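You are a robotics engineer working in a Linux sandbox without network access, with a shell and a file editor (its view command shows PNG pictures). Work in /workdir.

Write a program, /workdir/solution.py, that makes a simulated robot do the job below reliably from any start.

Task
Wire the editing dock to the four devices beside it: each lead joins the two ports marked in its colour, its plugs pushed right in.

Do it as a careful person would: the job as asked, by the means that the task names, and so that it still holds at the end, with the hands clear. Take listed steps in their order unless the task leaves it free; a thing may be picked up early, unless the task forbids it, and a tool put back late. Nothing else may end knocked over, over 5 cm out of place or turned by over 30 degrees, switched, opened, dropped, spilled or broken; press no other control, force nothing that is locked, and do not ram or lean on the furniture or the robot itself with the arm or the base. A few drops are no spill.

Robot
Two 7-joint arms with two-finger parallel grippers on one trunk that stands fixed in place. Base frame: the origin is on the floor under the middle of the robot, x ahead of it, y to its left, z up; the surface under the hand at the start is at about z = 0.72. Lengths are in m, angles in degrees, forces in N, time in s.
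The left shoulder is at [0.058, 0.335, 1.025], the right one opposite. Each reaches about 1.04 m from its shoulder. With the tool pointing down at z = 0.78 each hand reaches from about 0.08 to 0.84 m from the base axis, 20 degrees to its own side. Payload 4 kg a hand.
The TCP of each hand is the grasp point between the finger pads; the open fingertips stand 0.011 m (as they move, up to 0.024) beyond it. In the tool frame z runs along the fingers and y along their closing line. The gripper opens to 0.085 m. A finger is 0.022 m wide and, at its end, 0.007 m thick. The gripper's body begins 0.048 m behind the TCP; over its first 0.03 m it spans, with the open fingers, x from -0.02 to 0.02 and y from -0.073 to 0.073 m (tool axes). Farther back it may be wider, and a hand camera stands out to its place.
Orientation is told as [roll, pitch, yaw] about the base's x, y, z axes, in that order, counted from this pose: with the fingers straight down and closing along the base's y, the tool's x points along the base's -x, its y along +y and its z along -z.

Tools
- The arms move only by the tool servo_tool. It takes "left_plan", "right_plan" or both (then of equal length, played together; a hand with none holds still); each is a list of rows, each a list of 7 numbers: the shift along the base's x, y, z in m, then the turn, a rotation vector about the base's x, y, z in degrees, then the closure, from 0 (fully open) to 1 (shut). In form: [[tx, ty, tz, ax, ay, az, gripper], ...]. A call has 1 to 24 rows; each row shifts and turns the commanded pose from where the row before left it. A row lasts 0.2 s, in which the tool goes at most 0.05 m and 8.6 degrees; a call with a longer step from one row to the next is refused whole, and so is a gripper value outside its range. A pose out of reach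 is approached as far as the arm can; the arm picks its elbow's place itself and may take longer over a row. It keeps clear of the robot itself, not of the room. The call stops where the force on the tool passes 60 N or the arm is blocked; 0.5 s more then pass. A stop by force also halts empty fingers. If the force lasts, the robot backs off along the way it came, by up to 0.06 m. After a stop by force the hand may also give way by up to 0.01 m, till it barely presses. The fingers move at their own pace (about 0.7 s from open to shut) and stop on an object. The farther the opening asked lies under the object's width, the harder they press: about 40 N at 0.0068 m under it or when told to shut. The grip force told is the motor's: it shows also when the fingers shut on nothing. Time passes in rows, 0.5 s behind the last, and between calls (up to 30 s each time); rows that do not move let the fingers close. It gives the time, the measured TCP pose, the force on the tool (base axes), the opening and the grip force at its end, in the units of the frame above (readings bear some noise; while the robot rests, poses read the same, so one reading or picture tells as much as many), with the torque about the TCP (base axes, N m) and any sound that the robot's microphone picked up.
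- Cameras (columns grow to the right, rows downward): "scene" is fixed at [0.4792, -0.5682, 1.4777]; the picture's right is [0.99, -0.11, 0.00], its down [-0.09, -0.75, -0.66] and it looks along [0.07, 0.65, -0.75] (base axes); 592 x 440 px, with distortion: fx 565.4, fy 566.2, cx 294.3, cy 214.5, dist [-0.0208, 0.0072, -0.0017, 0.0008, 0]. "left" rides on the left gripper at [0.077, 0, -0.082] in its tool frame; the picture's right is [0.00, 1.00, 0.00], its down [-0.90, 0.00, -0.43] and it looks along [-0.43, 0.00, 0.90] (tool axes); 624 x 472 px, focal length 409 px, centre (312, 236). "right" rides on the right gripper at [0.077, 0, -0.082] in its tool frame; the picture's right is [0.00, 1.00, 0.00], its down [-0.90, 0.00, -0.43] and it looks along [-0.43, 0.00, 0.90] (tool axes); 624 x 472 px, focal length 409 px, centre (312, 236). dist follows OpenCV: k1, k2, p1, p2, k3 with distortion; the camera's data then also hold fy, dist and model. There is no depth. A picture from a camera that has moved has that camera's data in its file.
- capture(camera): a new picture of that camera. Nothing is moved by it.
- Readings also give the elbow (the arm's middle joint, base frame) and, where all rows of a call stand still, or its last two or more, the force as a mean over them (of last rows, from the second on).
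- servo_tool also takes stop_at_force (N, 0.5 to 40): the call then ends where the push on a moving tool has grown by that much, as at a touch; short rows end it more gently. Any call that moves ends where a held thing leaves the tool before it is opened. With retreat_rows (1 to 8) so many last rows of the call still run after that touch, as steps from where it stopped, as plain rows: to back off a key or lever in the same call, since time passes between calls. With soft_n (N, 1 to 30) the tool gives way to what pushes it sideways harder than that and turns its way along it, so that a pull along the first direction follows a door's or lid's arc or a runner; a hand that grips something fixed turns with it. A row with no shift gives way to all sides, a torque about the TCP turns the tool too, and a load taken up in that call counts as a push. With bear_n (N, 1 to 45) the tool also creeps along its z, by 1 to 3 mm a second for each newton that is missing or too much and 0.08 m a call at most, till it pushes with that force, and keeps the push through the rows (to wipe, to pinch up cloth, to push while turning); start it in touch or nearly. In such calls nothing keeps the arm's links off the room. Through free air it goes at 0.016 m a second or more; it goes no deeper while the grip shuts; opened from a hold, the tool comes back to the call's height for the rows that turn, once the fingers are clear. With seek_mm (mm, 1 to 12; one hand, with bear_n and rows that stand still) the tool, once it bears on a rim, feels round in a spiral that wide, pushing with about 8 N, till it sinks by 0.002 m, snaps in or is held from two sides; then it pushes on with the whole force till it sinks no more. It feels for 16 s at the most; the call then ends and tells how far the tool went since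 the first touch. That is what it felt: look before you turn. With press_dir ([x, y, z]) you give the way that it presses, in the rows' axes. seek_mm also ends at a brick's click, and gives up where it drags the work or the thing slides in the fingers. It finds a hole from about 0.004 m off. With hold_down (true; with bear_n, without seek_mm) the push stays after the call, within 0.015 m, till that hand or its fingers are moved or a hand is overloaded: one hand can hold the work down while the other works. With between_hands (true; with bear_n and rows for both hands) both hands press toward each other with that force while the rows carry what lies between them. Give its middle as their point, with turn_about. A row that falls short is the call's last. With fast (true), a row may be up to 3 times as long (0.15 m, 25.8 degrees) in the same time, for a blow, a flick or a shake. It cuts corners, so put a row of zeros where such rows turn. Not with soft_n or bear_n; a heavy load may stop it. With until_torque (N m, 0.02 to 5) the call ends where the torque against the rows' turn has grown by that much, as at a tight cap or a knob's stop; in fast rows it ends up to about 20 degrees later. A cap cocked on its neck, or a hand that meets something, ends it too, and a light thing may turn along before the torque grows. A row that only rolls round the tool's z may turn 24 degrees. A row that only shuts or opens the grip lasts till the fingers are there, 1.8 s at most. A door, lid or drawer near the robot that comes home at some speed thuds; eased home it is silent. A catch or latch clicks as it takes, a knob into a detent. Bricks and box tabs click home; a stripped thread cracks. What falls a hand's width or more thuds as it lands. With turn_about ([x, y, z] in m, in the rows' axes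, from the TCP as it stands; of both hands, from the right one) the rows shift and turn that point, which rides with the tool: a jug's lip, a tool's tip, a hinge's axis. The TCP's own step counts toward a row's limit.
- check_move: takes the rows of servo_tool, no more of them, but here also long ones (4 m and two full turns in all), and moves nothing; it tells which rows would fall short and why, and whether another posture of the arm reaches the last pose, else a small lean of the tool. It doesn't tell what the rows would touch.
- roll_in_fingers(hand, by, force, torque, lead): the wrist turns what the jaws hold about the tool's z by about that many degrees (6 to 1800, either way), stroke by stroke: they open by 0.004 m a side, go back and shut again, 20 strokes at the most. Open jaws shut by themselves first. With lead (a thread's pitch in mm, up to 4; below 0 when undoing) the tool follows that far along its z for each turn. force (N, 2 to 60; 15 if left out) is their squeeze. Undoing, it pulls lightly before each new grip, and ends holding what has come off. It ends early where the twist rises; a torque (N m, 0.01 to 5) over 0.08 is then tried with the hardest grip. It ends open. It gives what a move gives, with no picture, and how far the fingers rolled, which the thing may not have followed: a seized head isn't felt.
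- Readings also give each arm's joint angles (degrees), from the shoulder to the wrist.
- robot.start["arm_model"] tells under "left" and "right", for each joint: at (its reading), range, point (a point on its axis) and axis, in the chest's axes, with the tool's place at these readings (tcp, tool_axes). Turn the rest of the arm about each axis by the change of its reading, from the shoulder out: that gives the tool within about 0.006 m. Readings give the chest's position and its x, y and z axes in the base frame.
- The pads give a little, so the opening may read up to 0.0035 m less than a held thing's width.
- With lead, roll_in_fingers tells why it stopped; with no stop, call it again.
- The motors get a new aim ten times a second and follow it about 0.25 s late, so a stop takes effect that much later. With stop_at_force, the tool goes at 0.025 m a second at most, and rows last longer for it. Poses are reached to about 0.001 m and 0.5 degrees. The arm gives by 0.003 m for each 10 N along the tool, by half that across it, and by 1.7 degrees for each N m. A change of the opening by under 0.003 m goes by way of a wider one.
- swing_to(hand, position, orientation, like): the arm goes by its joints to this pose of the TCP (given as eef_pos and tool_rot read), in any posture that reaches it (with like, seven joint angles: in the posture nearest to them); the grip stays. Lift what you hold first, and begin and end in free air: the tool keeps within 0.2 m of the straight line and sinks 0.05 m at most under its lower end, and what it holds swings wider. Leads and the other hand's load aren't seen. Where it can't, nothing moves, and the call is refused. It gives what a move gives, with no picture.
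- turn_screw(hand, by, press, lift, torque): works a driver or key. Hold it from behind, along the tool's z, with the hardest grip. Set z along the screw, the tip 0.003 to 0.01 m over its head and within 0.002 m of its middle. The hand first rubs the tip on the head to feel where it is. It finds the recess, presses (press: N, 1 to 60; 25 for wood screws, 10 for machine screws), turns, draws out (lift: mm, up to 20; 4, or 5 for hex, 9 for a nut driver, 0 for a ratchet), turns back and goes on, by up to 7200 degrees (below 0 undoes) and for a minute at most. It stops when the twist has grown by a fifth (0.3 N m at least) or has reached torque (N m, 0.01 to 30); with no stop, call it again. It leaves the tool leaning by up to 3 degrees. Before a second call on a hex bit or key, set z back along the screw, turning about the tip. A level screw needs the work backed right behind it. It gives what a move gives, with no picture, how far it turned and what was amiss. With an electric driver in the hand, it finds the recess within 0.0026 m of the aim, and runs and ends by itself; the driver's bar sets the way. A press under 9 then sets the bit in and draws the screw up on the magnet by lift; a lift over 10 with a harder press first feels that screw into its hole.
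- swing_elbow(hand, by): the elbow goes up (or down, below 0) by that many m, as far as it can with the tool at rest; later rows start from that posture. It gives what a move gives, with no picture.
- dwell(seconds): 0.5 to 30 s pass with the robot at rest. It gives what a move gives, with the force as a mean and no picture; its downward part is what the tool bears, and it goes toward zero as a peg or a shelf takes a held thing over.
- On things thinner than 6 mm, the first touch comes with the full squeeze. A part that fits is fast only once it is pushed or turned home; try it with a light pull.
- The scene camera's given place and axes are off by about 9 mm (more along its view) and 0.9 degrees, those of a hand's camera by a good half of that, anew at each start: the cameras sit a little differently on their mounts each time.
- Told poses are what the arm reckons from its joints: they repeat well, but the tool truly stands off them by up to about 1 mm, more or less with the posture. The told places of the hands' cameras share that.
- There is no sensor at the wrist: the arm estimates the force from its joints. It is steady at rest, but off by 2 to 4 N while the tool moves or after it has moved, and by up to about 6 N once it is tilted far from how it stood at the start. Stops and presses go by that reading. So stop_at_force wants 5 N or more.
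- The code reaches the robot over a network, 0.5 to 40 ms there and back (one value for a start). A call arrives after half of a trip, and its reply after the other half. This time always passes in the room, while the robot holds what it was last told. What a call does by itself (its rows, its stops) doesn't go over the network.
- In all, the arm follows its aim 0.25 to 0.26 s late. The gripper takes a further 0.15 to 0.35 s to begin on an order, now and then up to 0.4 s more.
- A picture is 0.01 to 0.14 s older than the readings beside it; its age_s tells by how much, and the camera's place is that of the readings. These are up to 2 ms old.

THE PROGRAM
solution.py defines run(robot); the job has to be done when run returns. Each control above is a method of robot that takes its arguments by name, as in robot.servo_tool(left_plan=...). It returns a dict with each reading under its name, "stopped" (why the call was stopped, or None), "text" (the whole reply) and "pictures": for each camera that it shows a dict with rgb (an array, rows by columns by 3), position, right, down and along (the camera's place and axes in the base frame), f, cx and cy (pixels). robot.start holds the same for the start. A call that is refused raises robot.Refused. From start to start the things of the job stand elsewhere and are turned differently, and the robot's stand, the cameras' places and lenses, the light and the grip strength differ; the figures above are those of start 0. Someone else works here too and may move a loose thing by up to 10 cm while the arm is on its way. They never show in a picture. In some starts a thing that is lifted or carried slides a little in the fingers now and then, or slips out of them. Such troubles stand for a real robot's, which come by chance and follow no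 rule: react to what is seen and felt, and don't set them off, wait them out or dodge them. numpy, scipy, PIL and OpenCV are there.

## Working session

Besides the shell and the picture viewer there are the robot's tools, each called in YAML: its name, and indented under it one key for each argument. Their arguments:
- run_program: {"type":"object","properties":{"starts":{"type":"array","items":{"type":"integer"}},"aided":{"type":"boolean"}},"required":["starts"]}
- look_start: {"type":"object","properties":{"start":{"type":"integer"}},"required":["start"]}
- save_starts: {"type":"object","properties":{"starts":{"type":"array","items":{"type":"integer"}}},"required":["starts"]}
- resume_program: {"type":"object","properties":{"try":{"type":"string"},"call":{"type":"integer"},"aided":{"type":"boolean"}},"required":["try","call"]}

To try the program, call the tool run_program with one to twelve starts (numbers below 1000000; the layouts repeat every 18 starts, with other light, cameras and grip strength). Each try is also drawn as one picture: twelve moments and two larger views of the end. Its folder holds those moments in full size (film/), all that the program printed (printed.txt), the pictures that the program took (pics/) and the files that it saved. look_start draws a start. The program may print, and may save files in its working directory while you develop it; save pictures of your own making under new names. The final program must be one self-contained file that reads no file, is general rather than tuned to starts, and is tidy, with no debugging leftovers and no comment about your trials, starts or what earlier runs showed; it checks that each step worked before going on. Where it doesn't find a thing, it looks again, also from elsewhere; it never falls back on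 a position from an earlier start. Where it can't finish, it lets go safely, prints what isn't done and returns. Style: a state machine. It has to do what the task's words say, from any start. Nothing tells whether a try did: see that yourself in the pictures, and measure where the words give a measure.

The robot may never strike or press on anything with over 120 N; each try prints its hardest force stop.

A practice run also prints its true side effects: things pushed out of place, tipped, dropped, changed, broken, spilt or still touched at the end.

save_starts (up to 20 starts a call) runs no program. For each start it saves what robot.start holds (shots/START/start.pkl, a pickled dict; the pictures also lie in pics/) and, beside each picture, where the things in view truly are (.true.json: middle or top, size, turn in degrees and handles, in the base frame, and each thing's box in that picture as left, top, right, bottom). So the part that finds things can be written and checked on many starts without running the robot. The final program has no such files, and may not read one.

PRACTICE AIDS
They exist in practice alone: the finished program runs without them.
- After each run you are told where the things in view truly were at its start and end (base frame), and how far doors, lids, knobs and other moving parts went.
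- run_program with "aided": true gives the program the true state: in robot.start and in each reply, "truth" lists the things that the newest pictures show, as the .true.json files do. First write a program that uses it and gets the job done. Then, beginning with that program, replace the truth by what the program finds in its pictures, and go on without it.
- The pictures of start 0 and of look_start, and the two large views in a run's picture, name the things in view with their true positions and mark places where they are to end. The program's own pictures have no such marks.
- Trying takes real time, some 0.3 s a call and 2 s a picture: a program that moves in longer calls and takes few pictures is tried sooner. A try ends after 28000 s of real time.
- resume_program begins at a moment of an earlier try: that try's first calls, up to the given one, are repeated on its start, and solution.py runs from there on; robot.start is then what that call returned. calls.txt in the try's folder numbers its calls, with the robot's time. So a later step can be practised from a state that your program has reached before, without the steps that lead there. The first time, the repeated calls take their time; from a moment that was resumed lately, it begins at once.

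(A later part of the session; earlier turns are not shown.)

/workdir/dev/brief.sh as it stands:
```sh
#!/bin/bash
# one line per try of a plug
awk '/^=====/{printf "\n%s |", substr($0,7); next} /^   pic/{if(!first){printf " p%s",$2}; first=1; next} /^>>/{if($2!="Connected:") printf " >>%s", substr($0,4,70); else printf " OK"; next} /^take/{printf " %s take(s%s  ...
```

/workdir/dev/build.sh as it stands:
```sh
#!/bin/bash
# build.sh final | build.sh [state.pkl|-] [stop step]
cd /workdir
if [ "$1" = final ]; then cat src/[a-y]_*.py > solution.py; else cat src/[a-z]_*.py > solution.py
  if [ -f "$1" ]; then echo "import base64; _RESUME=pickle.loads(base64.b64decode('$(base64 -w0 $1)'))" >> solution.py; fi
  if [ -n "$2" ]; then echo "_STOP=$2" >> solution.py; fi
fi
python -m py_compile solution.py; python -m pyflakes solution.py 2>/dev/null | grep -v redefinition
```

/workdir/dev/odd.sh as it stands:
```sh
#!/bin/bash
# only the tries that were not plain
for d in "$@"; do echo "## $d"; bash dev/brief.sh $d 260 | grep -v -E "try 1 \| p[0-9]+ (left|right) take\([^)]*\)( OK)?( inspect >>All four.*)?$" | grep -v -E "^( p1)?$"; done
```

run_program:
  starts: [1008,1010,1011,1023,1024,1025,2009,2010,2011,2007,2004,1999]
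  aided: true

```text
start 1008: the program ran to its end; ended at 457 s after 327 calls; force stops 0; side effects: none; picture: runs/019_start1008/film.png
truly, at the start (base frame, m): red lead middle [0.64, 0.059, 0.733]; red plug middle [0.652, -0.161, 0.736], turned -177.0 degrees; red plug middle [0.628, 0.277, 0.735], turned 3.0 degrees; blue lead middle [0.568, 0.055, 0.733]; blue plug middle [0.58, -0.165, 0.736], turned -177.0 degrees; blue plug middle [0.556, 0.273, 0.735], turned 3.0 degrees; white lead middle [0.679, 0.0, 0.734]; white plug middle [0.667, 0.218, 0.736], turned 3.0 degrees; white plug middle [0.691, -0.218, 0.736], turned -177.0 degrees; yellow lead middle [0.607, -0.004, 0.734]; yellow plug middle [0.595, 0.218, 0.737], turned 3.0 degrees; yellow plug middle [0.62, -0.226, 0.737], turned -177.0 degrees; dock board middle [0.684, 0.03, 0.788], turned -87.0 degrees
truly, at the end (base frame, m): red lead middle [0.592, 0.206, 0.747]; red plug middle [0.704, 0.102, 0.762], turned -87.0 degrees; red plug middle [0.693, 0.306, 0.763], turned -87.0 degrees; blue lead middle [0.591, 0.121, 0.745]; blue plug middle [0.707, 0.055, 0.762], turned -87.0 degrees; blue plug middle [0.699, 0.199, 0.762], turned -87.0 degrees; white lead middle [0.6, -0.064, 0.746]; white plug middle [0.708, 0.008, 0.763], turned -87.0 degrees; white plug middle [0.716, -0.14, 0.763], turned -86.0 degrees; yellow lead middle [0.612, -0.149, 0.746]; yellow plug middle [0.715, -0.039, 0.763], turned -86.0 degrees; yellow plug middle [0.727, -0.251, 0.763], turned -87.0 degrees
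All four leads are connected.

start 1010: the program ran to its end; ended at 489 s after 352 calls; force stops 0; side effects: none; picture: runs/019_start1010/film.png
truly, at the start (base frame, m): red lead middle [0.643, -0.02, 0.733]; red plug middle [0.643, -0.241, 0.736], turned -180.0 degrees; red plug middle [0.643, 0.198, 0.735], turned 0.0 degrees; blue lead middle [0.571, -0.02, 0.733]; blue plug middle [0.571, -0.241, 0.736], turned -180.0 degrees; blue plug middle [0.571, 0.198, 0.735], turned 0.0 degrees; white lead middle [0.679, -0.081, 0.734]; white plug middle [0.679, 0.137, 0.736], turned 0.0 degrees; white plug middle [0.679, -0.3, 0.736], turned -180.0 degrees; yellow lead middle [0.607, -0.081, 0.734]; yellow plug middle [0.607, 0.141, 0.737], turned 0.0 degrees; yellow plug middle [0.607, -0.304, 0.737], turned -180.0 degrees
truly, at the end (base frame, m): red lead middle [0.603, 0.13, 0.746]; red plug middle [0.709, 0.02, 0.762], turned -90.0 degrees; red plug middle [0.709, 0.224, 0.763], turned -90.0 degrees; blue lead middle [0.597, 0.049, 0.744]; blue plug middle [0.709, -0.028, 0.763], turned -90.0 degrees; blue plug middle [0.709, 0.117, 0.763], turned -90.0 degrees; white lead middle [0.597, -0.14, 0.746]; white plug middle [0.708, -0.075, 0.763], turned -90.0 degrees; white plug middle [0.709, -0.223, 0.762], turned -90.0 degrees; yellow lead middle [0.604, -0.225, 0.746]; yellow plug middle [0.713, -0.122, 0.763], turned -90.0 degrees; yellow plug middle [0.713, -0.334, 0.763], turned -90.0 degrees
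All four leads are connected.

start 1011: the program ran to its end; ended at 494 s after 347 calls; force stops 0; side effects: none; picture: runs/019_start1011/film.png
truly, at the start (base frame, m): red lead middle [0.634, 0.065, 0.733]; red plug middle [0.644, -0.155, 0.736], turned -177.0 degrees; red plug middle [0.624, 0.283, 0.735], turned 3.0 degrees; blue lead middle [0.562, 0.062, 0.733]; blue plug middle [0.572, -0.158, 0.736], turned -177.0 degrees; blue plug middle [0.552, 0.28, 0.735], turned 3.0 degrees; white lead middle [0.672, 0.006, 0.734]; white plug middle [0.663, 0.224, 0.736], turned 3.0 degrees; white plug middle [0.682, -0.212, 0.736], turned -177.0 degrees; yellow lead middle [0.601, 0.003, 0.734]; yellow plug middle [0.59, 0.225, 0.737], turned 3.0 degrees; yellow plug middle [0.611, -0.219, 0.737], turned -177.0 degrees; dock board middle [0.677, 0.036, 0.788], turned -87.0 degrees
truly, at the end (base frame, m): red lead middle [0.588, 0.214, 0.747]; red plug middle [0.698, 0.108, 0.763], turned -87.0 degrees; red plug middle [0.689, 0.312, 0.763], turned -87.0 degrees; blue lead middle [0.585, 0.129, 0.744]; blue plug middle [0.7, 0.06, 0.762], turned -87.0 degrees; blue plug middle [0.694, 0.205, 0.763], turned -87.0 degrees; white lead middle [0.593, -0.056, 0.745]; white plug middle [0.701, 0.014, 0.762], turned -88.0 degrees; white plug middle [0.708, -0.134, 0.763], turned -87.0 degrees; yellow lead middle [0.604, -0.141, 0.746]; yellow plug middle [0.708, -0.033, 0.763], turned -87.0 degrees; yellow plug middle [0.717, -0.245, 0.763], turned -87.0 degrees
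All four leads are connected.

start 1023: the program ran to its end; ended at 467 s after 344 calls; force stops 0; side effects: none; picture: runs/019_start1023/film.png
truly, at the start (base frame, m): red lead middle [0.648, 0.086, 0.733]; red plug middle [0.629, -0.134, 0.736], turned 175.0 degrees; red plug middle [0.668, 0.303, 0.735], turned -5.0 degrees; blue lead middle [0.577, 0.092, 0.733]; blue plug middle [0.557, -0.127, 0.736], turned 175.0 degrees; blue plug middle [0.596, 0.31, 0.735], turned -5.0 degrees; white lead middle [0.679, 0.022, 0.734]; white plug middle [0.698, 0.239, 0.736], turned -5.0 degrees; white plug middle [0.659, -0.196, 0.736], turned 175.0 degrees; yellow lead middle [0.607, 0.028, 0.734]; yellow plug middle [0.627, 0.25, 0.737], turned -5.0 degrees; yellow plug middle [0.587, -0.193, 0.737], turned 175.0 degrees; dock board middle [0.687, 0.051, 0.788], turned -95.0 degrees
truly, at the end (base frame, m): red lead middle [0.622, 0.238, 0.747]; red plug middle [0.718, 0.119, 0.763], turned -95.0 degrees; red plug middle [0.736, 0.323, 0.763], turned -95.0 degrees; blue lead middle [0.609, 0.158, 0.744]; blue plug middle [0.714, 0.072, 0.763], turned -95.0 degrees; blue plug middle [0.726, 0.216, 0.762], turned -95.0 degrees; white lead middle [0.592, -0.029, 0.745]; white plug middle [0.709, 0.026, 0.762], turned -95.0 degrees; white plug middle [0.695, -0.122, 0.763], turned -95.0 degrees; yellow lead middle [0.591, -0.115, 0.746]; yellow plug middle [0.708, -0.022, 0.763], turned -95.0 degrees; yellow plug middle [0.689, -0.233, 0.763], turned -95.0 degrees
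All four leads are connected.

start 1024: the program ran to its end; ended at 458 s after 326 calls; force stops 0; side effects: none; picture: runs/019_start1024/film.png
truly, at the start (base frame, m): red lead middle [0.628, -0.063, 0.733]; red plug middle [0.625, -0.284, 0.736], turned 179.0 degrees; red plug middle [0.631, 0.155, 0.735], turned -1.0 degrees; blue lead middle [0.556, -0.062, 0.733]; blue plug middle [0.553, -0.283, 0.736], turned 179.0 degrees; blue plug middle [0.559, 0.156, 0.735], turned -1.0 degrees; white lead middle [0.663, -0.125, 0.734]; white plug middle [0.666, 0.094, 0.736], turned -1.0 degrees; white plug middle [0.66, -0.343, 0.736], turned 179.0 degrees; yellow lead middle [0.591, -0.124, 0.734]; yellow plug middle [0.594, 0.099, 0.737], turned -1.0 degrees; yellow plug middle [0.588, -0.346, 0.737], turned 179.0 degrees; dock board middle [0.669, -0.095, 0.788], turned -91.0 degrees
truly, at the end (base frame, m): red lead middle [0.59, 0.087, 0.747]; red plug middle [0.695, -0.025, 0.763], turned -91.0 degrees; blue lead middle [0.583, 0.002, 0.745]; blue plug middle [0.694, -0.072, 0.763], turned -91.0 degrees; blue plug middle [0.696, 0.073, 0.763], turned -91.0 degrees; white lead middle [0.58, -0.182, 0.746]; white plug middle [0.692, -0.118, 0.763], turned -91.0 degrees; white plug middle [0.69, -0.267, 0.762], turned -91.0 degrees; yellow lead middle [0.586, -0.267, 0.746]; yellow plug middle [0.696, -0.166, 0.763], turned -91.0 degrees; yellow plug middle [0.693, -0.378, 0.763], turned -91.0 degrees
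All four leads are connected.

start 1025: the program ran to its end; ended at 465 s after 326 calls; force stops 0; side effects: none; picture: runs/019_start1025/film.png
truly, at the start (base frame, m): red lead middle [0.636, -0.044, 0.733]; red plug middle [0.625, -0.264, 0.736], turned 177.0 degrees; red plug middle [0.647, 0.174, 0.735], turned -3.0 degrees; blue lead middle [0.564, -0.04, 0.733]; blue plug middle [0.553, -0.261, 0.736], turned 177.0 degrees; blue plug middle [0.575, 0.178, 0.735], turned -3.0 degrees; white lead middle [0.669, -0.107, 0.734]; white plug middle [0.68, 0.112, 0.736], turned -3.0 degrees; white plug middle [0.658, -0.325, 0.736], turned 177.0 degrees; yellow lead middle [0.597, -0.103, 0.734]; yellow plug middle [0.608, 0.119, 0.737], turned -3.0 degrees; yellow plug middle [0.586, -0.325, 0.737], turned 177.0 degrees; dock board middle [0.677, -0.077, 0.788], turned -93.0 degrees
truly, at the end (base frame, m): red lead middle [0.605, 0.112, 0.746]; red plug middle [0.705, -0.008, 0.763], turned -93.0 degrees; blue lead middle [0.594, 0.024, 0.746]; blue plug middle [0.702, -0.055, 0.763], turned -93.0 degrees; blue plug middle [0.709, 0.089, 0.763], turned -93.0 degrees; white lead middle [0.584, -0.16, 0.746]; white plug middle [0.699, -0.101, 0.763], turned -93.0 degrees; white plug middle [0.692, -0.25, 0.763], turned -93.0 degrees; yellow lead middle [0.587, -0.247, 0.746]; yellow plug middle [0.701, -0.149, 0.763], turned -93.0 degrees; yellow plug middle [0.69, -0.361, 0.763], turned -93.0 degrees
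All four leads are connected.

start 2009: the program ran to its end; ended at 472 s after 333 calls; force stops 0; side effects: none; picture: runs/019_start2009/film.png
truly, at the start (base frame, m): red lead middle [0.622, -0.016, 0.733]; red plug middle [0.622, -0.237, 0.736], turned 180.0 degrees; red plug middle [0.623, 0.202, 0.735], turned 0.0 degrees; blue lead middle [0.55, -0.016, 0.733]; blue plug middle [0.55, -0.236, 0.736], turned 180.0 degrees; blue plug middle [0.551, 0.202, 0.735], turned 0.0 degrees; white lead middle [0.658, -0.077, 0.734]; white plug middle [0.658, 0.141, 0.736], turned 0.0 degrees; white plug middle [0.658, -0.296, 0.736], turned 180.0 degrees; yellow lead middle [0.586, -0.077, 0.734]; yellow plug middle [0.586, 0.145, 0.737], turned 0.0 degrees; yellow plug middle [0.586, -0.299, 0.737], turned 180.0 degrees; dock board middle [0.664, -0.047, 0.788], turned -90.0 degrees
truly, at the end (base frame, m): red lead middle [0.583, 0.134, 0.747]; red plug middle [0.689, 0.023, 0.763], turned -90.0 degrees; red plug middle [0.689, 0.228, 0.763], turned -90.0 degrees; blue lead middle [0.577, 0.048, 0.744]; blue plug middle [0.689, -0.024, 0.762], turned -89.0 degrees; blue plug middle [0.689, 0.121, 0.763], turned -90.0 degrees; white lead middle [0.576, -0.135, 0.745]; white plug middle [0.688, -0.071, 0.762], turned -90.0 degrees; white plug middle [0.688, -0.219, 0.762], turned -90.0 degrees; yellow lead middle [0.583, -0.22, 0.746]; yellow plug middle [0.692, -0.117, 0.763], turned -90.0 degrees; yellow plug middle [0.692, -0.33, 0.763], turned -90.0 degrees
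All four leads are connected.

start 2010: the program ran to its end; ended at 532 s after 373 calls; force stops 0; side effects: none; picture: runs/019_start2010/film.png
truly, at the start (base frame, m): red lead middle [0.656, -0.077, 0.733]; red plug middle [0.663, -0.297, 0.736], turned -178.0 degrees; red plug middle [0.649, 0.141, 0.735], turned 2.0 degrees; blue lead middle [0.584, -0.079, 0.733]; blue plug middle [0.591, -0.299, 0.736], turned -178.0 degrees; blue plug middle [0.577, 0.139, 0.735], turned 2.0 degrees; white lead middle [0.694, -0.137, 0.734]; white plug middle [0.687, 0.082, 0.736], turned 2.0 degrees; white plug middle [0.701, -0.355, 0.736], turned -178.0 degrees; yellow lead middle [0.622, -0.139, 0.734]; yellow plug middle [0.615, 0.084, 0.737], turned 2.0 degrees; yellow plug middle [0.629, -0.361, 0.737], turned -178.0 degrees; dock board middle [0.699, -0.106, 0.788], turned -88.0 degrees
truly, at the end (base frame, m): red lead middle [0.612, 0.073, 0.746]; red plug middle [0.721, -0.035, 0.762], turned -88.0 degrees; red plug middle [0.715, 0.169, 0.762], turned -88.0 degrees; blue lead middle [0.608, -0.013, 0.746]; blue plug middle [0.723, -0.083, 0.763], turned -88.0 degrees; blue plug middle [0.718, 0.062, 0.763], turned -88.0 degrees; white lead middle [0.614, -0.199, 0.745]; white plug middle [0.723, -0.129, 0.762], turned -88.0 degrees; white plug middle [0.728, -0.278, 0.763], turned -87.0 degrees; yellow lead middle [0.624, -0.283, 0.747]; yellow plug middle [0.729, -0.176, 0.763], turned -88.0 degrees; yellow plug middle [0.735, -0.388, 0.763], turned -88.0 degrees
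The plug is not right in the backup unit.
All four leads are connected.

start 2011: the program ran to its end; ended at 486 s after 343 calls; force stops 0; side effects: none; picture: runs/019_start2011/film.png
truly, at the start (base frame, m): red lead middle [0.639, 0.089, 0.733]; red plug middle [0.627, -0.131, 0.736], turned 177.0 degrees; red plug middle [0.652, 0.307, 0.735], turned -3.0 degrees; blue lead middle [0.568, 0.093, 0.733]; blue plug middle [0.555, -0.127, 0.736], turned 177.0 degrees; blue plug middle [0.58, 0.311, 0.735], turned -3.0 degrees; white lead middle [0.672, 0.026, 0.734]; white plug middle [0.684, 0.244, 0.736], turned -3.0 degrees; white plug middle [0.66, -0.192, 0.736], turned 177.0 degrees; yellow lead middle [0.6, 0.03, 0.734]; yellow plug middle [0.612, 0.252, 0.737], turned -3.0 degrees; yellow plug middle [0.588, -0.192, 0.737], turned 177.0 degrees; dock board middle [0.68, 0.056, 0.788], turned -93.0 degrees
truly, at the end (base frame, m): red lead middle [0.608, 0.24, 0.747]; red plug middle [0.708, 0.125, 0.763], turned -93.0 degrees; red plug middle [0.719, 0.329, 0.763], turned -93.0 degrees; blue lead middle [0.597, 0.159, 0.745]; blue plug middle [0.705, 0.078, 0.763], turned -93.0 degrees; blue plug middle [0.713, 0.222, 0.763], turned -93.0 degrees; white lead middle [0.587, -0.028, 0.746]; white plug middle [0.702, 0.031, 0.763], turned -93.0 degrees; white plug middle [0.694, -0.117, 0.763], turned -93.0 degrees; yellow lead middle [0.589, -0.114, 0.747]; yellow plug middle [0.703, -0.016, 0.763], turned -93.0 degrees; yellow plug middle [0.691, -0.228, 0.763], turned -93.0 degrees
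All four leads are connected.

start 2007: the program ran to its end; ended at 466 s after 327 calls; force stops 0; side effects: none; picture: runs/019_start2007/film.png
truly, at the start (base frame, m): red lead middle [0.641, 0.004, 0.733]; red plug middle [0.638, -0.216, 0.736], turned 179.0 degrees; red plug middle [0.643, 0.222, 0.735], turned -1.0 degrees; blue lead middle [0.569, 0.005, 0.733]; blue plug middle [0.566, -0.216, 0.736], turned 179.0 degrees; blue plug middle [0.571, 0.223, 0.735], turned -1.0 degrees; white lead middle [0.676, -0.057, 0.734]; white plug middle [0.678, 0.161, 0.736], turned -1.0 degrees; white plug middle [0.674, -0.276, 0.736], turned 179.0 degrees; yellow lead middle [0.604, -0.056, 0.734]; yellow plug middle [0.606, 0.166, 0.737], turned -1.0 degrees; yellow plug middle [0.602, -0.279, 0.737], turned 179.0 degrees; dock board middle [0.682, -0.027, 0.788], turned -91.0 degrees
truly, at the end (base frame, m): red lead middle [0.602, 0.154, 0.746]; red plug middle [0.707, 0.043, 0.762], turned -91.0 degrees; blue lead middle [0.595, 0.07, 0.745]; blue plug middle [0.707, -0.004, 0.762], turned -90.0 degrees; blue plug middle [0.708, 0.14, 0.762], turned -91.0 degrees; white lead middle [0.593, -0.113, 0.746]; white plug middle [0.705, -0.051, 0.763], turned -91.0 degrees; white plug middle [0.704, -0.199, 0.763], turned -91.0 degrees; yellow lead middle [0.6, -0.201, 0.746]; yellow plug middle [0.709, -0.098, 0.763], turned -91.0 degrees; yellow plug middle [0.707, -0.311, 0.763], turned -91.0 degrees
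All four leads are connected.

start 2004: the program ran to its end; ended at 460 s after 334 calls; force stops 0; side effects: none; picture: runs/019_start2004/film.png
truly, at the start (base frame, m): red lead middle [0.627, -0.002, 0.733]; red plug middle [0.636, -0.223, 0.736], turned -178.0 degrees; red plug middle [0.618, 0.216, 0.735], turned 2.0 degrees; blue lead middle [0.555, -0.005, 0.733]; blue plug middle [0.564, -0.226, 0.736], turned -178.0 degrees; blue plug middle [0.547, 0.213, 0.735], turned 2.0 degrees; white lead middle [0.666, -0.062, 0.734]; white plug middle [0.657, 0.156, 0.736], turned 2.0 degrees; white plug middle [0.674, -0.28, 0.736], turned -178.0 degrees; yellow lead middle [0.594, -0.065, 0.734]; yellow plug middle [0.585, 0.158, 0.737], turned 2.0 degrees; yellow plug middle [0.602, -0.287, 0.737], turned -178.0 degrees
truly, at the end (base frame, m): red lead middle [0.581, 0.145, 0.747]; red plug middle [0.692, 0.04, 0.763], turned -88.0 degrees; red plug middle [0.684, 0.244, 0.763], turned -88.0 degrees; blue lead middle [0.579, 0.063, 0.745]; blue plug middle [0.694, -0.007, 0.762], turned -87.0 degrees; blue plug middle [0.688, 0.137, 0.763], turned -88.0 degrees; white lead middle [0.586, -0.124, 0.745]; white plug middle [0.695, -0.054, 0.762], turned -88.0 degrees; white plug middle [0.701, -0.203, 0.763], turned -87.0 degrees; yellow lead middle [0.596, -0.209, 0.746]; yellow plug middle [0.701, -0.101, 0.763], turned -88.0 degrees; yellow plug middle [0.709, -0.313, 0.763], turned -88.0 degrees
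All four leads are connected.

start 1999: the program ran to its end; ended at 435 s after 320 calls; force stops 0; side effects: none; picture: runs/019_start1999/film.png
truly, at the start (base frame, m): red lead middle [0.409, 0.47, 0.733]; red plug middle [0.568, 0.316, 0.736], turned -134.0 degrees; red plug middle [0.253, 0.622, 0.735], turned 46.0 degrees; blue lead middle [0.359, 0.418, 0.733]; blue plug middle [0.517, 0.265, 0.736], turned -134.0 degrees; blue plug middle [0.203, 0.57, 0.735], turned 46.0 degrees; white lead middle [0.478, 0.453, 0.734]; white plug middle [0.321, 0.605, 0.736], turned 46.0 degrees; white plug middle [0.635, 0.301, 0.736], turned -134.0 degrees; yellow lead middle [0.428, 0.402, 0.734]; yellow plug middle [0.268, 0.557, 0.737], turned 46.0 degrees; yellow plug middle [0.588, 0.247, 0.737], turned -134.0 degrees; dock board middle [0.461, 0.478, 0.788], turned -44.0 degrees
truly, at the end (base frame, m): red lead middle [0.275, 0.545, 0.747]; red plug middle [0.427, 0.545, 0.763], turned -44.0 degrees; blue lead middle [0.325, 0.492, 0.745]; blue plug middle [0.461, 0.512, 0.763], turned -44.0 degrees; blue plug middle [0.357, 0.613, 0.762], turned -44.0 degrees; white lead middle [0.463, 0.353, 0.746]; white plug middle [0.494, 0.479, 0.763], turned -45.0 degrees; white plug middle [0.601, 0.375, 0.763], turned -44.0 degrees; yellow lead middle [0.529, 0.299, 0.746]; yellow plug middle [0.531, 0.449, 0.763], turned -44.0 degrees; yellow plug middle [0.683, 0.301, 0.763], turned -44.0 degrees; dock board middle [0.461, 0.478, 0.788], turned -44.0 degrees
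All four leads are connected.
```

```bash
cd /workdir; bash dev/odd.sh runs/019_*
```

```text
## runs/019_start1008
## runs/019_start1010
card reader try 1 | p59
card reader try 2 | p60 left take(s-0 a-0 t15 r0) OK inspect >>All four leads are connected.
## runs/019_start1011
## runs/019_start1023
card reader try 1 | p57
card reader try 2 | p58 left take(s0 a0 t15 r0) OK inspect >>All four leads are connected.
## runs/019_start1024
## runs/019_start1025
## runs/019_start1999
card reader try 1 | p51
card reader try 2 | p52 left take(s0 a-0 t15 r0) OK inspect >>All four leads are connected.
## runs/019_start2004
card reader try 1 | p56
card reader try 2 | p57 left take(s-0 a-0 t15 r0) OK inspect >>All four leads are connected.
## runs/019_start2007
## runs/019_start2009
dock (yellow) try 1 | p36 right take(s-0 a0 t15 r-0) rock_home OK
## runs/019_start2010
backup unit try 1 | p42 left take(s0 a0 t15 r-0) >>The plug is not right in the backup unit. left take(s0 a0 t15 r0) OK
## runs/019_start2011
card reader try 1 | p57
card reader try 2 | p58 left take(s-0 a-0 t15 r0) OK inspect >>All four leads are connected.
```

```bash
cd /workdir && bash dev/build.sh final && wc -l solution.py && cat dev/build.sh && sed -n 1,330p solution.py
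```

```text
(no output)
```

```bash
cd /workdir && grep -n -i -B25 -A25 "not right in" runs/019_start2010/log.txt | cut -c1-220 | head -120
```

```text
147-find_plug right t=277 c=198 
148-   pic 42 left
149-   board 5 rings [-1.2  0.7 -0. ] [-0.2 -0.   0. ]
150-   fit red USB-A 1 seen 0.76 at [-81.7 262.4   4.2] [89.6 -0.   0. ] moved [ 0.4  0.7 -0.3] [-0.4 -0.   0. ] err [-0.7 -0.7  0.4] [-0.7 -0.   0. ]
151-   fit red USB-C 1 seen 1.00 at [-81.8 262.5   4.2] [89.5 -0.3  0. ] moved [ 0.5  0.8 -0.3] [-0.5 -0.3  0. ] err [-0.6 -0.7  0.4] [-0.8 -0.3  0. ]
152-approach left t=284 c=202 
153-   pic 43 left
154-   pic 44 left
155-   fit red USB-C 2 seen 1.00 at [-82.3 262.4   4.6] [89.9 -1.  -0.2] moved [-0.2  0.6  0.4] [ 0.3 -0.6 -0.2] err [-0.7 -0.1  0.8] [-0.4 -1.  -0.2]
156-take left t=291 c=208 slide 0 aside 0 tilt 15 roll -0 [ -45  -87 -138]
157-carry left t=297 c=212 w 0.0139 held [17.5  0.  -4.8] [  0.  -16.1   0.1] dev [-0.  -0.3  0.6] [ 0.   0.1 -0.3]
158-aim left t=304 c=214  [ -58  -56 -114]
159-   pic 45 left
160-   fit red USB-C 1 seen 0.66 at [-83.9 274.7  47.7] [0.7 0.1 0.1] moved [ 0.2 -0.2  0.1] [0.3 0.3 0.2] err [ 0.1 -0.8 -0.4] [-0.6 -0.9  0. ]
161-   board 0 rings [0. 0. 0.] [ 0. -0.  0.]
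162-   board 0 rings [0. 0. 0.] [ 0. -0.  0.]
163-   pic 46 left
164-   board 3 rings [0.3 0.3 0. ] [ 0.1 -0.   0. ]
165-insert left t=311 c=221 w 0.0139 held [17.7 -0.2 -4.8] [  0.3 -15.8   0.3] [-61 -58 -74]
166-   call 224 left F [-0.1  0.4 -2.1] w 0.0139 stopped in row 3 (left hand): it sank and bears again, or is held from two sides; the commanded pose is now the measured one ['the left tool went since the first touch: [0
167-release left t=325 c=224 plug at [-1.2  0.1 -2.6] [-0.5  2.6  1.9] stretch 0.577
168-   pic 47 left
169-   board 2 rings [-0.5  0.1  0. ] [-0.1 -0.   0. ]
170-   fit red USB-C 1 seen 0.96 at [ -2.4 275.   32.1] [-0.7  0.3 -0. ] moved [-1.4  0.   0.1] [-0.7  0.3 -0. ] err [-1.  -0.   1.5] [-0.1 -6.7 -0. ]
171-   fit red USB-C 1 seen 0.98 at [ -2.6 275.   32.2] [-0.7  0.5  0. ] moved [3.9 0.  0.2] [-0.7  0.5  0. ] err [-1.2 -0.   1.6] [-0.1 -6.5 -0. ]
172:>> The plug is not right in the backup unit.
173-next_port left t=332 c=230 
174-check_port left t=332 c=230 
175-   pic 48 left
176-   board 2 rings [-0.3 -0.   0. ] [-0.1 -0.   0. ]
177-   fit red USB-C 1 seen 0.96 at [ -2.4 274.9  32.1] [-0.8  0.3  0. ] moved [-1.4 -0.1  0.1] [-0.8  0.3  0. ] err [-1.  -0.1  1.5] [-0.2 -6.7 -0. ]
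178-   fit red USB-C 1 seen 0.96 at [ -2.5 275.   32.2] [-0.8  0.5  0. ] moved [ 4.  -0.   0.2] [-0.8  0.5  0. ] err [-1.2 -0.1  1.6] [-0.2 -6.5 -0. ]
179-approach left t=335 c=234 
180-   pic 49 left
181-   pic 50 left
182-   fit red USB-C 2 seen 0.99 at [ -1.3 274.9  31.4] [-0.9  6.6  1.4] moved [ 1.  -0.1 -0.7] [-0.   6.3  1.4] err [-0.1 -0.2  0.7] [-0.3 -0.4  1.4]
183-take left t=341 c=241 slide 0 aside 0 tilt 15 roll 0 [-61 -64 -57]
184-carry left t=348 c=246 w 0.0139 held [17.7  0.  -1.4] [-0.  -8.6  0.8] dev [0.8 0.1 0.7] [-0.3  0.2 -0.3]
185-   call 247 left F [ 0.8  0.6 -0.8] w 0.0139  ['heard: pop']
186-aim left t=350 c=247  [-58 -59 -63]
187-   pic 51 left
188-   fit red USB-C 1 seen 0.72 at [-85.6 274.8  47.4] [-0.1 -0.1 -0.7] moved [-0.4 -0.2 -0.1] [ 0.1 -0.4 -0.6] err [-0.5 -0.8  0.3] [-0.5 -1.1 -0.7]
189-   board 0 rings [0. 0. 0.] [-0. -0.  0.]
190-   board 0 rings [0. 0. 0.] [-0. -0.  0.]
191-   pic 52 left
192-   board 3 rings [ 0.6 -0.1  0. ] [ 0.1 -0.   0. ]
193-insert left t=357 c=254 w 0.0139 held [17.3 -0.2 -1.4] [ 0.1 -8.9  0.2] [-60 -63 -63]
194-   call 259 left F [-1.8 -0.7 -0.2] w 0.0139 stopped in row 3 (left hand): it sank and bears again, or is held from two sides; the commanded pose is now the measured one ['the left tool went since the first touch: [0
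195-release left t=366 c=259 plug at [-0.4  0.1 -0.4] [-0.5  1.2  0.3] stretch 0.622
196-   pic 53 left
197-   board 2 rings [-0.5  0.1  0. ] [-0.1 -0.   0. ]
```

```bash
cd /workdir && cat dev/build.sh; wc -l solution.py src/*.py; tail -5 solution.py
```

```text
#!/bin/bash
# build.sh final | build.sh [state.pkl|-] [stop step]
cd /workdir
if [ "$1" = final ]; then cat src/[a-y]_*.py > solution.py; else cat src/[a-z]_*.py > solution.py
  if [ -f "$1" ]; then echo "import base64; _RESUME=pickle.loads(base64.b64decode('$(base64 -w0 $1)'))" >> solution.py; fi
  if [ -n "$2" ]; then echo "_STOP=$2" >> solution.py; fi
fi
python -m py_compile solution.py; python -m pyflakes solution.py 2>/dev/null | grep -v redefinition
  1231 solution.py
   101 src/a_model.py
    98 src/b_view.py
   111 src/c_board.py
   217 src/d_plug.py
   171 src/e_arm.py
    84 src/f_grasp.py
   449 src/g_job.py
    89 src/z_dev.py
  2551 total
        return None


def run(robot):
    Wiring(robot).run()
```

```bash
cd /workdir && cat src/a_model.py src/b_view.py
```

```text
"""Wire the editing dock to its four devices, one plug at a time.

Frames (x forward, y left, z up):
  board  on the board's top, under the middle of the dock's face; x points into the ports
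  plug   in the middle of the plug's shoulder; x points along its tip
  hand   between the ends of the shut fingers; z runs up them, the camera sits at -x
"""
from collections import namedtuple
from itertools import combinations, product

import cv2
import numpy as np
from scipy.ndimage import gaussian_filter1d, map_coordinates
from scipy.optimize import least_squares
from scipy.spatial.transform import Rotation

# ---------------------------------------------------------------- the equipment

Kind = namedtuple("Kind", "name length width height tip tip_width tip_height")
USB_A = Kind("USB-A", 0.030, 0.017, 0.010, 0.0095, 0.012, 0.0045)
USB_C = Kind("USB-C", 0.028, 0.014, 0.009, 0.0065, 0.0084, 0.003)
HDMI = Kind("HDMI", 0.032, 0.021, 0.011, 0.009, 0.014, 0.005)
RJ45 = Kind("RJ45", 0.028, 0.015, 0.013, 0.013, 0.0117, 0.008)
RELIEF, CABLE = 0.010, 0.004
EDGE_RADIUS = 0.002

# y is the port's place along the board, look_at where along the board its plug is looked for first.
Port = namedtuple("Port", "name colour kind y look_at")
BACKUP = Port("backup unit", "red", USB_C, 0.275, 0.19)
READER = Port("card reader", "blue", USB_C, 0.168, 0.19)
DOCK_RED = Port("dock (red)", "red", USB_A, 0.0705, 0.05)
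DOCK_BLUE = Port("dock (blue)", "blue", USB_A, 0.0235, -0.19)
DOCK_WHITE = Port("dock (white)", "white", HDMI, -0.0235, 0.19)
DOCK_YELLOW = Port("dock (yellow)", "yellow", RJ45, -0.0705, 0.05)
SCREEN = Port("preview screen", "white", HDMI, -0.1725, -0.19)
SERVER = Port("picture server", "yellow", RJ45, -0.283, -0.19)
PORTS = (BACKUP, READER, DOCK_RED, DOCK_BLUE, DOCK_WHITE, DOCK_YELLOW, SCREEN, SERVER)
COLOURS = ("red", "blue", "yellow", "white")

# One lead is finished before the next, in an order that winds none round another. The blue lead's
# dock plug is drawn aside in time, so that the yellow lead's loop does not close over it.
ASIDE = Port("place aside", "blue", USB_A, -0.315, -0.19)
STEPS = (DOCK_WHITE, SCREEN, ASIDE, SERVER, DOCK_YELLOW, BACKUP, DOCK_RED, DOCK_BLUE, READER)
PORT_HEIGHT = 0.032
RING_OUTER, RING_INNER = (0.036, 0.026), (0.023, 0.015)

# Devices and carrying handles in the board frame, from and to along x, y and z.
FIXTURES = [
    (0.0, 0.09, 0.235, 0.315, 0, 0.076),
    (0.0, 0.09, 0.130, 0.207, 0, 0.063),
    (0.0, 0.10, -0.100, 0.100, 0, 0.060),
    (0.0, 0.07, -0.235, -0.110, 0, 0.125),
    (0.0, 0.10, -0.323, -0.243, 0, 0.110),
    (-0.09, 0.01, 0.330, 0.340, 0, 0.040),
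    (-0.09, 0.01, -0.340, -0.330, 0, 0.040),
]
BOARD_HEIGHT = 0.731


# ---------------------------------------------------------------- geometry

def frame(position=(0, 0, 0), heading=0.0, pitch=0.0, roll=0.0):
    """A pose as a 4x4 matrix. Angles are in degrees, and pitch raises the nose."""
    pose = np.eye(4)
    pose[:3, :3] = Rotation.from_euler("ZYX", [heading, -pitch, roll], degrees=True).as_matrix()
    pose[:3, 3] = position
    return pose


def angles(pose):
    """Heading, pitch and roll of a pose."""
    return Rotation.from_matrix(pose[:3, :3]).as_euler("ZYX", degrees=True) * [1, -1, 1]


def nudge(vector):
    """The pose of a small shift and rotation vector (radians)."""
    pose = np.eye(4)
    pose[:3, :3] = Rotation.from_rotvec(vector[3:6]).as_matrix()
    pose[:3, 3] = vector[:3]
    return pose


def apply(pose, points):
    return np.asarray(points) @ pose[:3, :3].T + pose[:3, 3]


def unit(vectors):
    return vectors / np.linalg.norm(vectors, axis=-1, keepdims=True)


def port_frame(port):
    return frame((0, port.y, PORT_HEIGHT))


def obstacles(connected=()):
    """Boxes round the fixtures, and round the plugs in these ports."""
    return np.array(FIXTURES + [(-port.kind.length - RELIEF, 0, port.y - 0.011, port.y + 0.011, 0.025, 0.039)
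                                for port in connected])


inv = np.linalg.inv


# ---------------------------------------------------------------- pictures

class View:
    """A picture of a hand camera, with the camera's told pose and its mounting error."""

    def __init__(self, picture, opening, mount):
        self.focal = np.array([picture["f"], picture.get("fy", picture["f"])])
        self.centre = np.array([picture["cx"], picture["cy"]]) - 0.5
        rgb = picture["rgb"]
        if picture.get("dist") is not None:
            lens = np.array([[self.focal[0], 0, self.centre[0]], [0, self.focal[1], self.centre[1]], [0, 0, 1]])
            rgb = cv2.undistort(rgb, lens, np.array(picture["dist"], float))
        self.rgb = rgb.astype(np.float32)
        axes = np.array([picture["right"], picture["down"], picture["along"]]).T
        self.told = np.eye(4)
        self.told[:3, :3] = Rotation.from_matrix(axes).as_matrix()
        self.told[:3, 3] = picture["position"]
        self.opening = opening
        self.mount = mount
        self.channels = {}

    @property
    def pose(self):
        return self.told @ self.mount

    def project(self, points, pose=None):
        """Pixels of points given in the base frame."""
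        pose = self.pose if pose is None else pose
        local = (np.asarray(points) - pose[:3, 3]) @ pose[:3, :3]
        return local[..., :2] / np.maximum(local[..., 2:], 1e-3) * self.focal + self.centre

    def on_plane(self, pixels, height):
        """Where the rays through these pixels meet a level plane."""
        rays = np.c_[(pixels - self.centre) / self.focal, np.ones(len(pixels))] @ self.pose[:3, :3].T
        return self.pose[:3, 3] + rays * (height - self.pose[2, 3]) / np.minimum(rays[:, 2:], -1e-3)

    def inside(self, pixels, margin=4):
        size = np.array(self.rgb.shape[1::-1])
        return ((pixels >= margin) & (pixels < size - margin)).all(-1)

    def shows(self, pixels):
        """Which pixels lie in the picture and are not hidden by the fingers."""
        across, down = np.moveaxis((pixels - self.centre) / self.focal, -1, 0)
        inner = self.opening / 2 / 0.135 - 0.02
        outer = self.opening / 2 / 0.10 + 0.16 + 1.8 * np.maximum(down - 0.27, 0)
        hidden = (down > 0.07 + self.opening) & (abs(across) > inner) & (abs(across) < outer)
        return self.inside(pixels) & ~hidden

    def channel(self, colour):
        """An image that is bright where the picture has this colour."""
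        if colour not in self.channels:
            red, green, blue = cv2.split(self.rgb)
            self.channels[colour] = {"red": red - green, "blue": blue - red, "yellow": green - blue,
                                     "white": (red + green + blue) / 3}[colour]
        return self.channels[colour]


def tint(rgb, colour):
    """How surely each pixel is red, blue or yellow, from 0 to 1, whatever its brightness."""
    red, green, blue = cv2.split(np.log(cv2.GaussianBlur(rgb, (0, 0), 0.7) + 6))
    if colour == "red":
        level = np.minimum(red - green - 0.55, (red - green) - (green - blue) - 0.25)
    elif colour == "blue":
        level = blue - red - 0.48
    else:
        level = np.minimum(green - blue - 0.72, (green - blue) - (red - green) - 0.45)
    return np.clip(0.5 + level / 0.3, 0, 1)


def sample(image, pixels):
    return map_coordinates(image, [pixels[..., 1], pixels[..., 0]], order=1, mode="nearest")


def image_normals(view, points, along, outward):
    """Pixels of points on edges, and the edges' outward normals in the picture."""
    pixels = view.project(points)
    tangent = unit(view.project(points + 1e-3 * along) - pixels)
    normals = np.stack([-tangent[:, 1], tangent[:, 0]], 1)
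    side = ((view.project(points + 1e-3 * outward) - pixels) * normals).sum(1)
    return pixels, normals * np.where(side < 0, -1, 1)[:, None]


def slopes(image, pixels, normals, offsets):
    """How steeply the image falls along each normal, at half-pixel offsets from each pixel."""
    tangents = np.stack([-normals[:, 1], normals[:, 0]], 1)
    line = pixels[:, None] + offsets[None, :, None] * normals[:, None]
    profile = np.mean([sample(image, line + k * tangents[:, None]) for k in (-1, 0, 1)], 0)
    return -2 * gaussian_filter1d(profile, 1.6, axis=1, order=1)


def peaks(values, offsets):
    """Place and height of each row's highest value, between the samples."""
    k = np.clip(values.argmax(1), 1, len(offsets) - 2)
    before, top, after = (values[np.arange(len(values)), k + step] for step in (-1, 0, 1))
    fraction = np.clip(0.5 * (before - after) / np.minimum(before - 2 * top + after, -1e-9), -1, 1)
    return offsets[k] + fraction * (offsets[1] - offsets[0]), top
```

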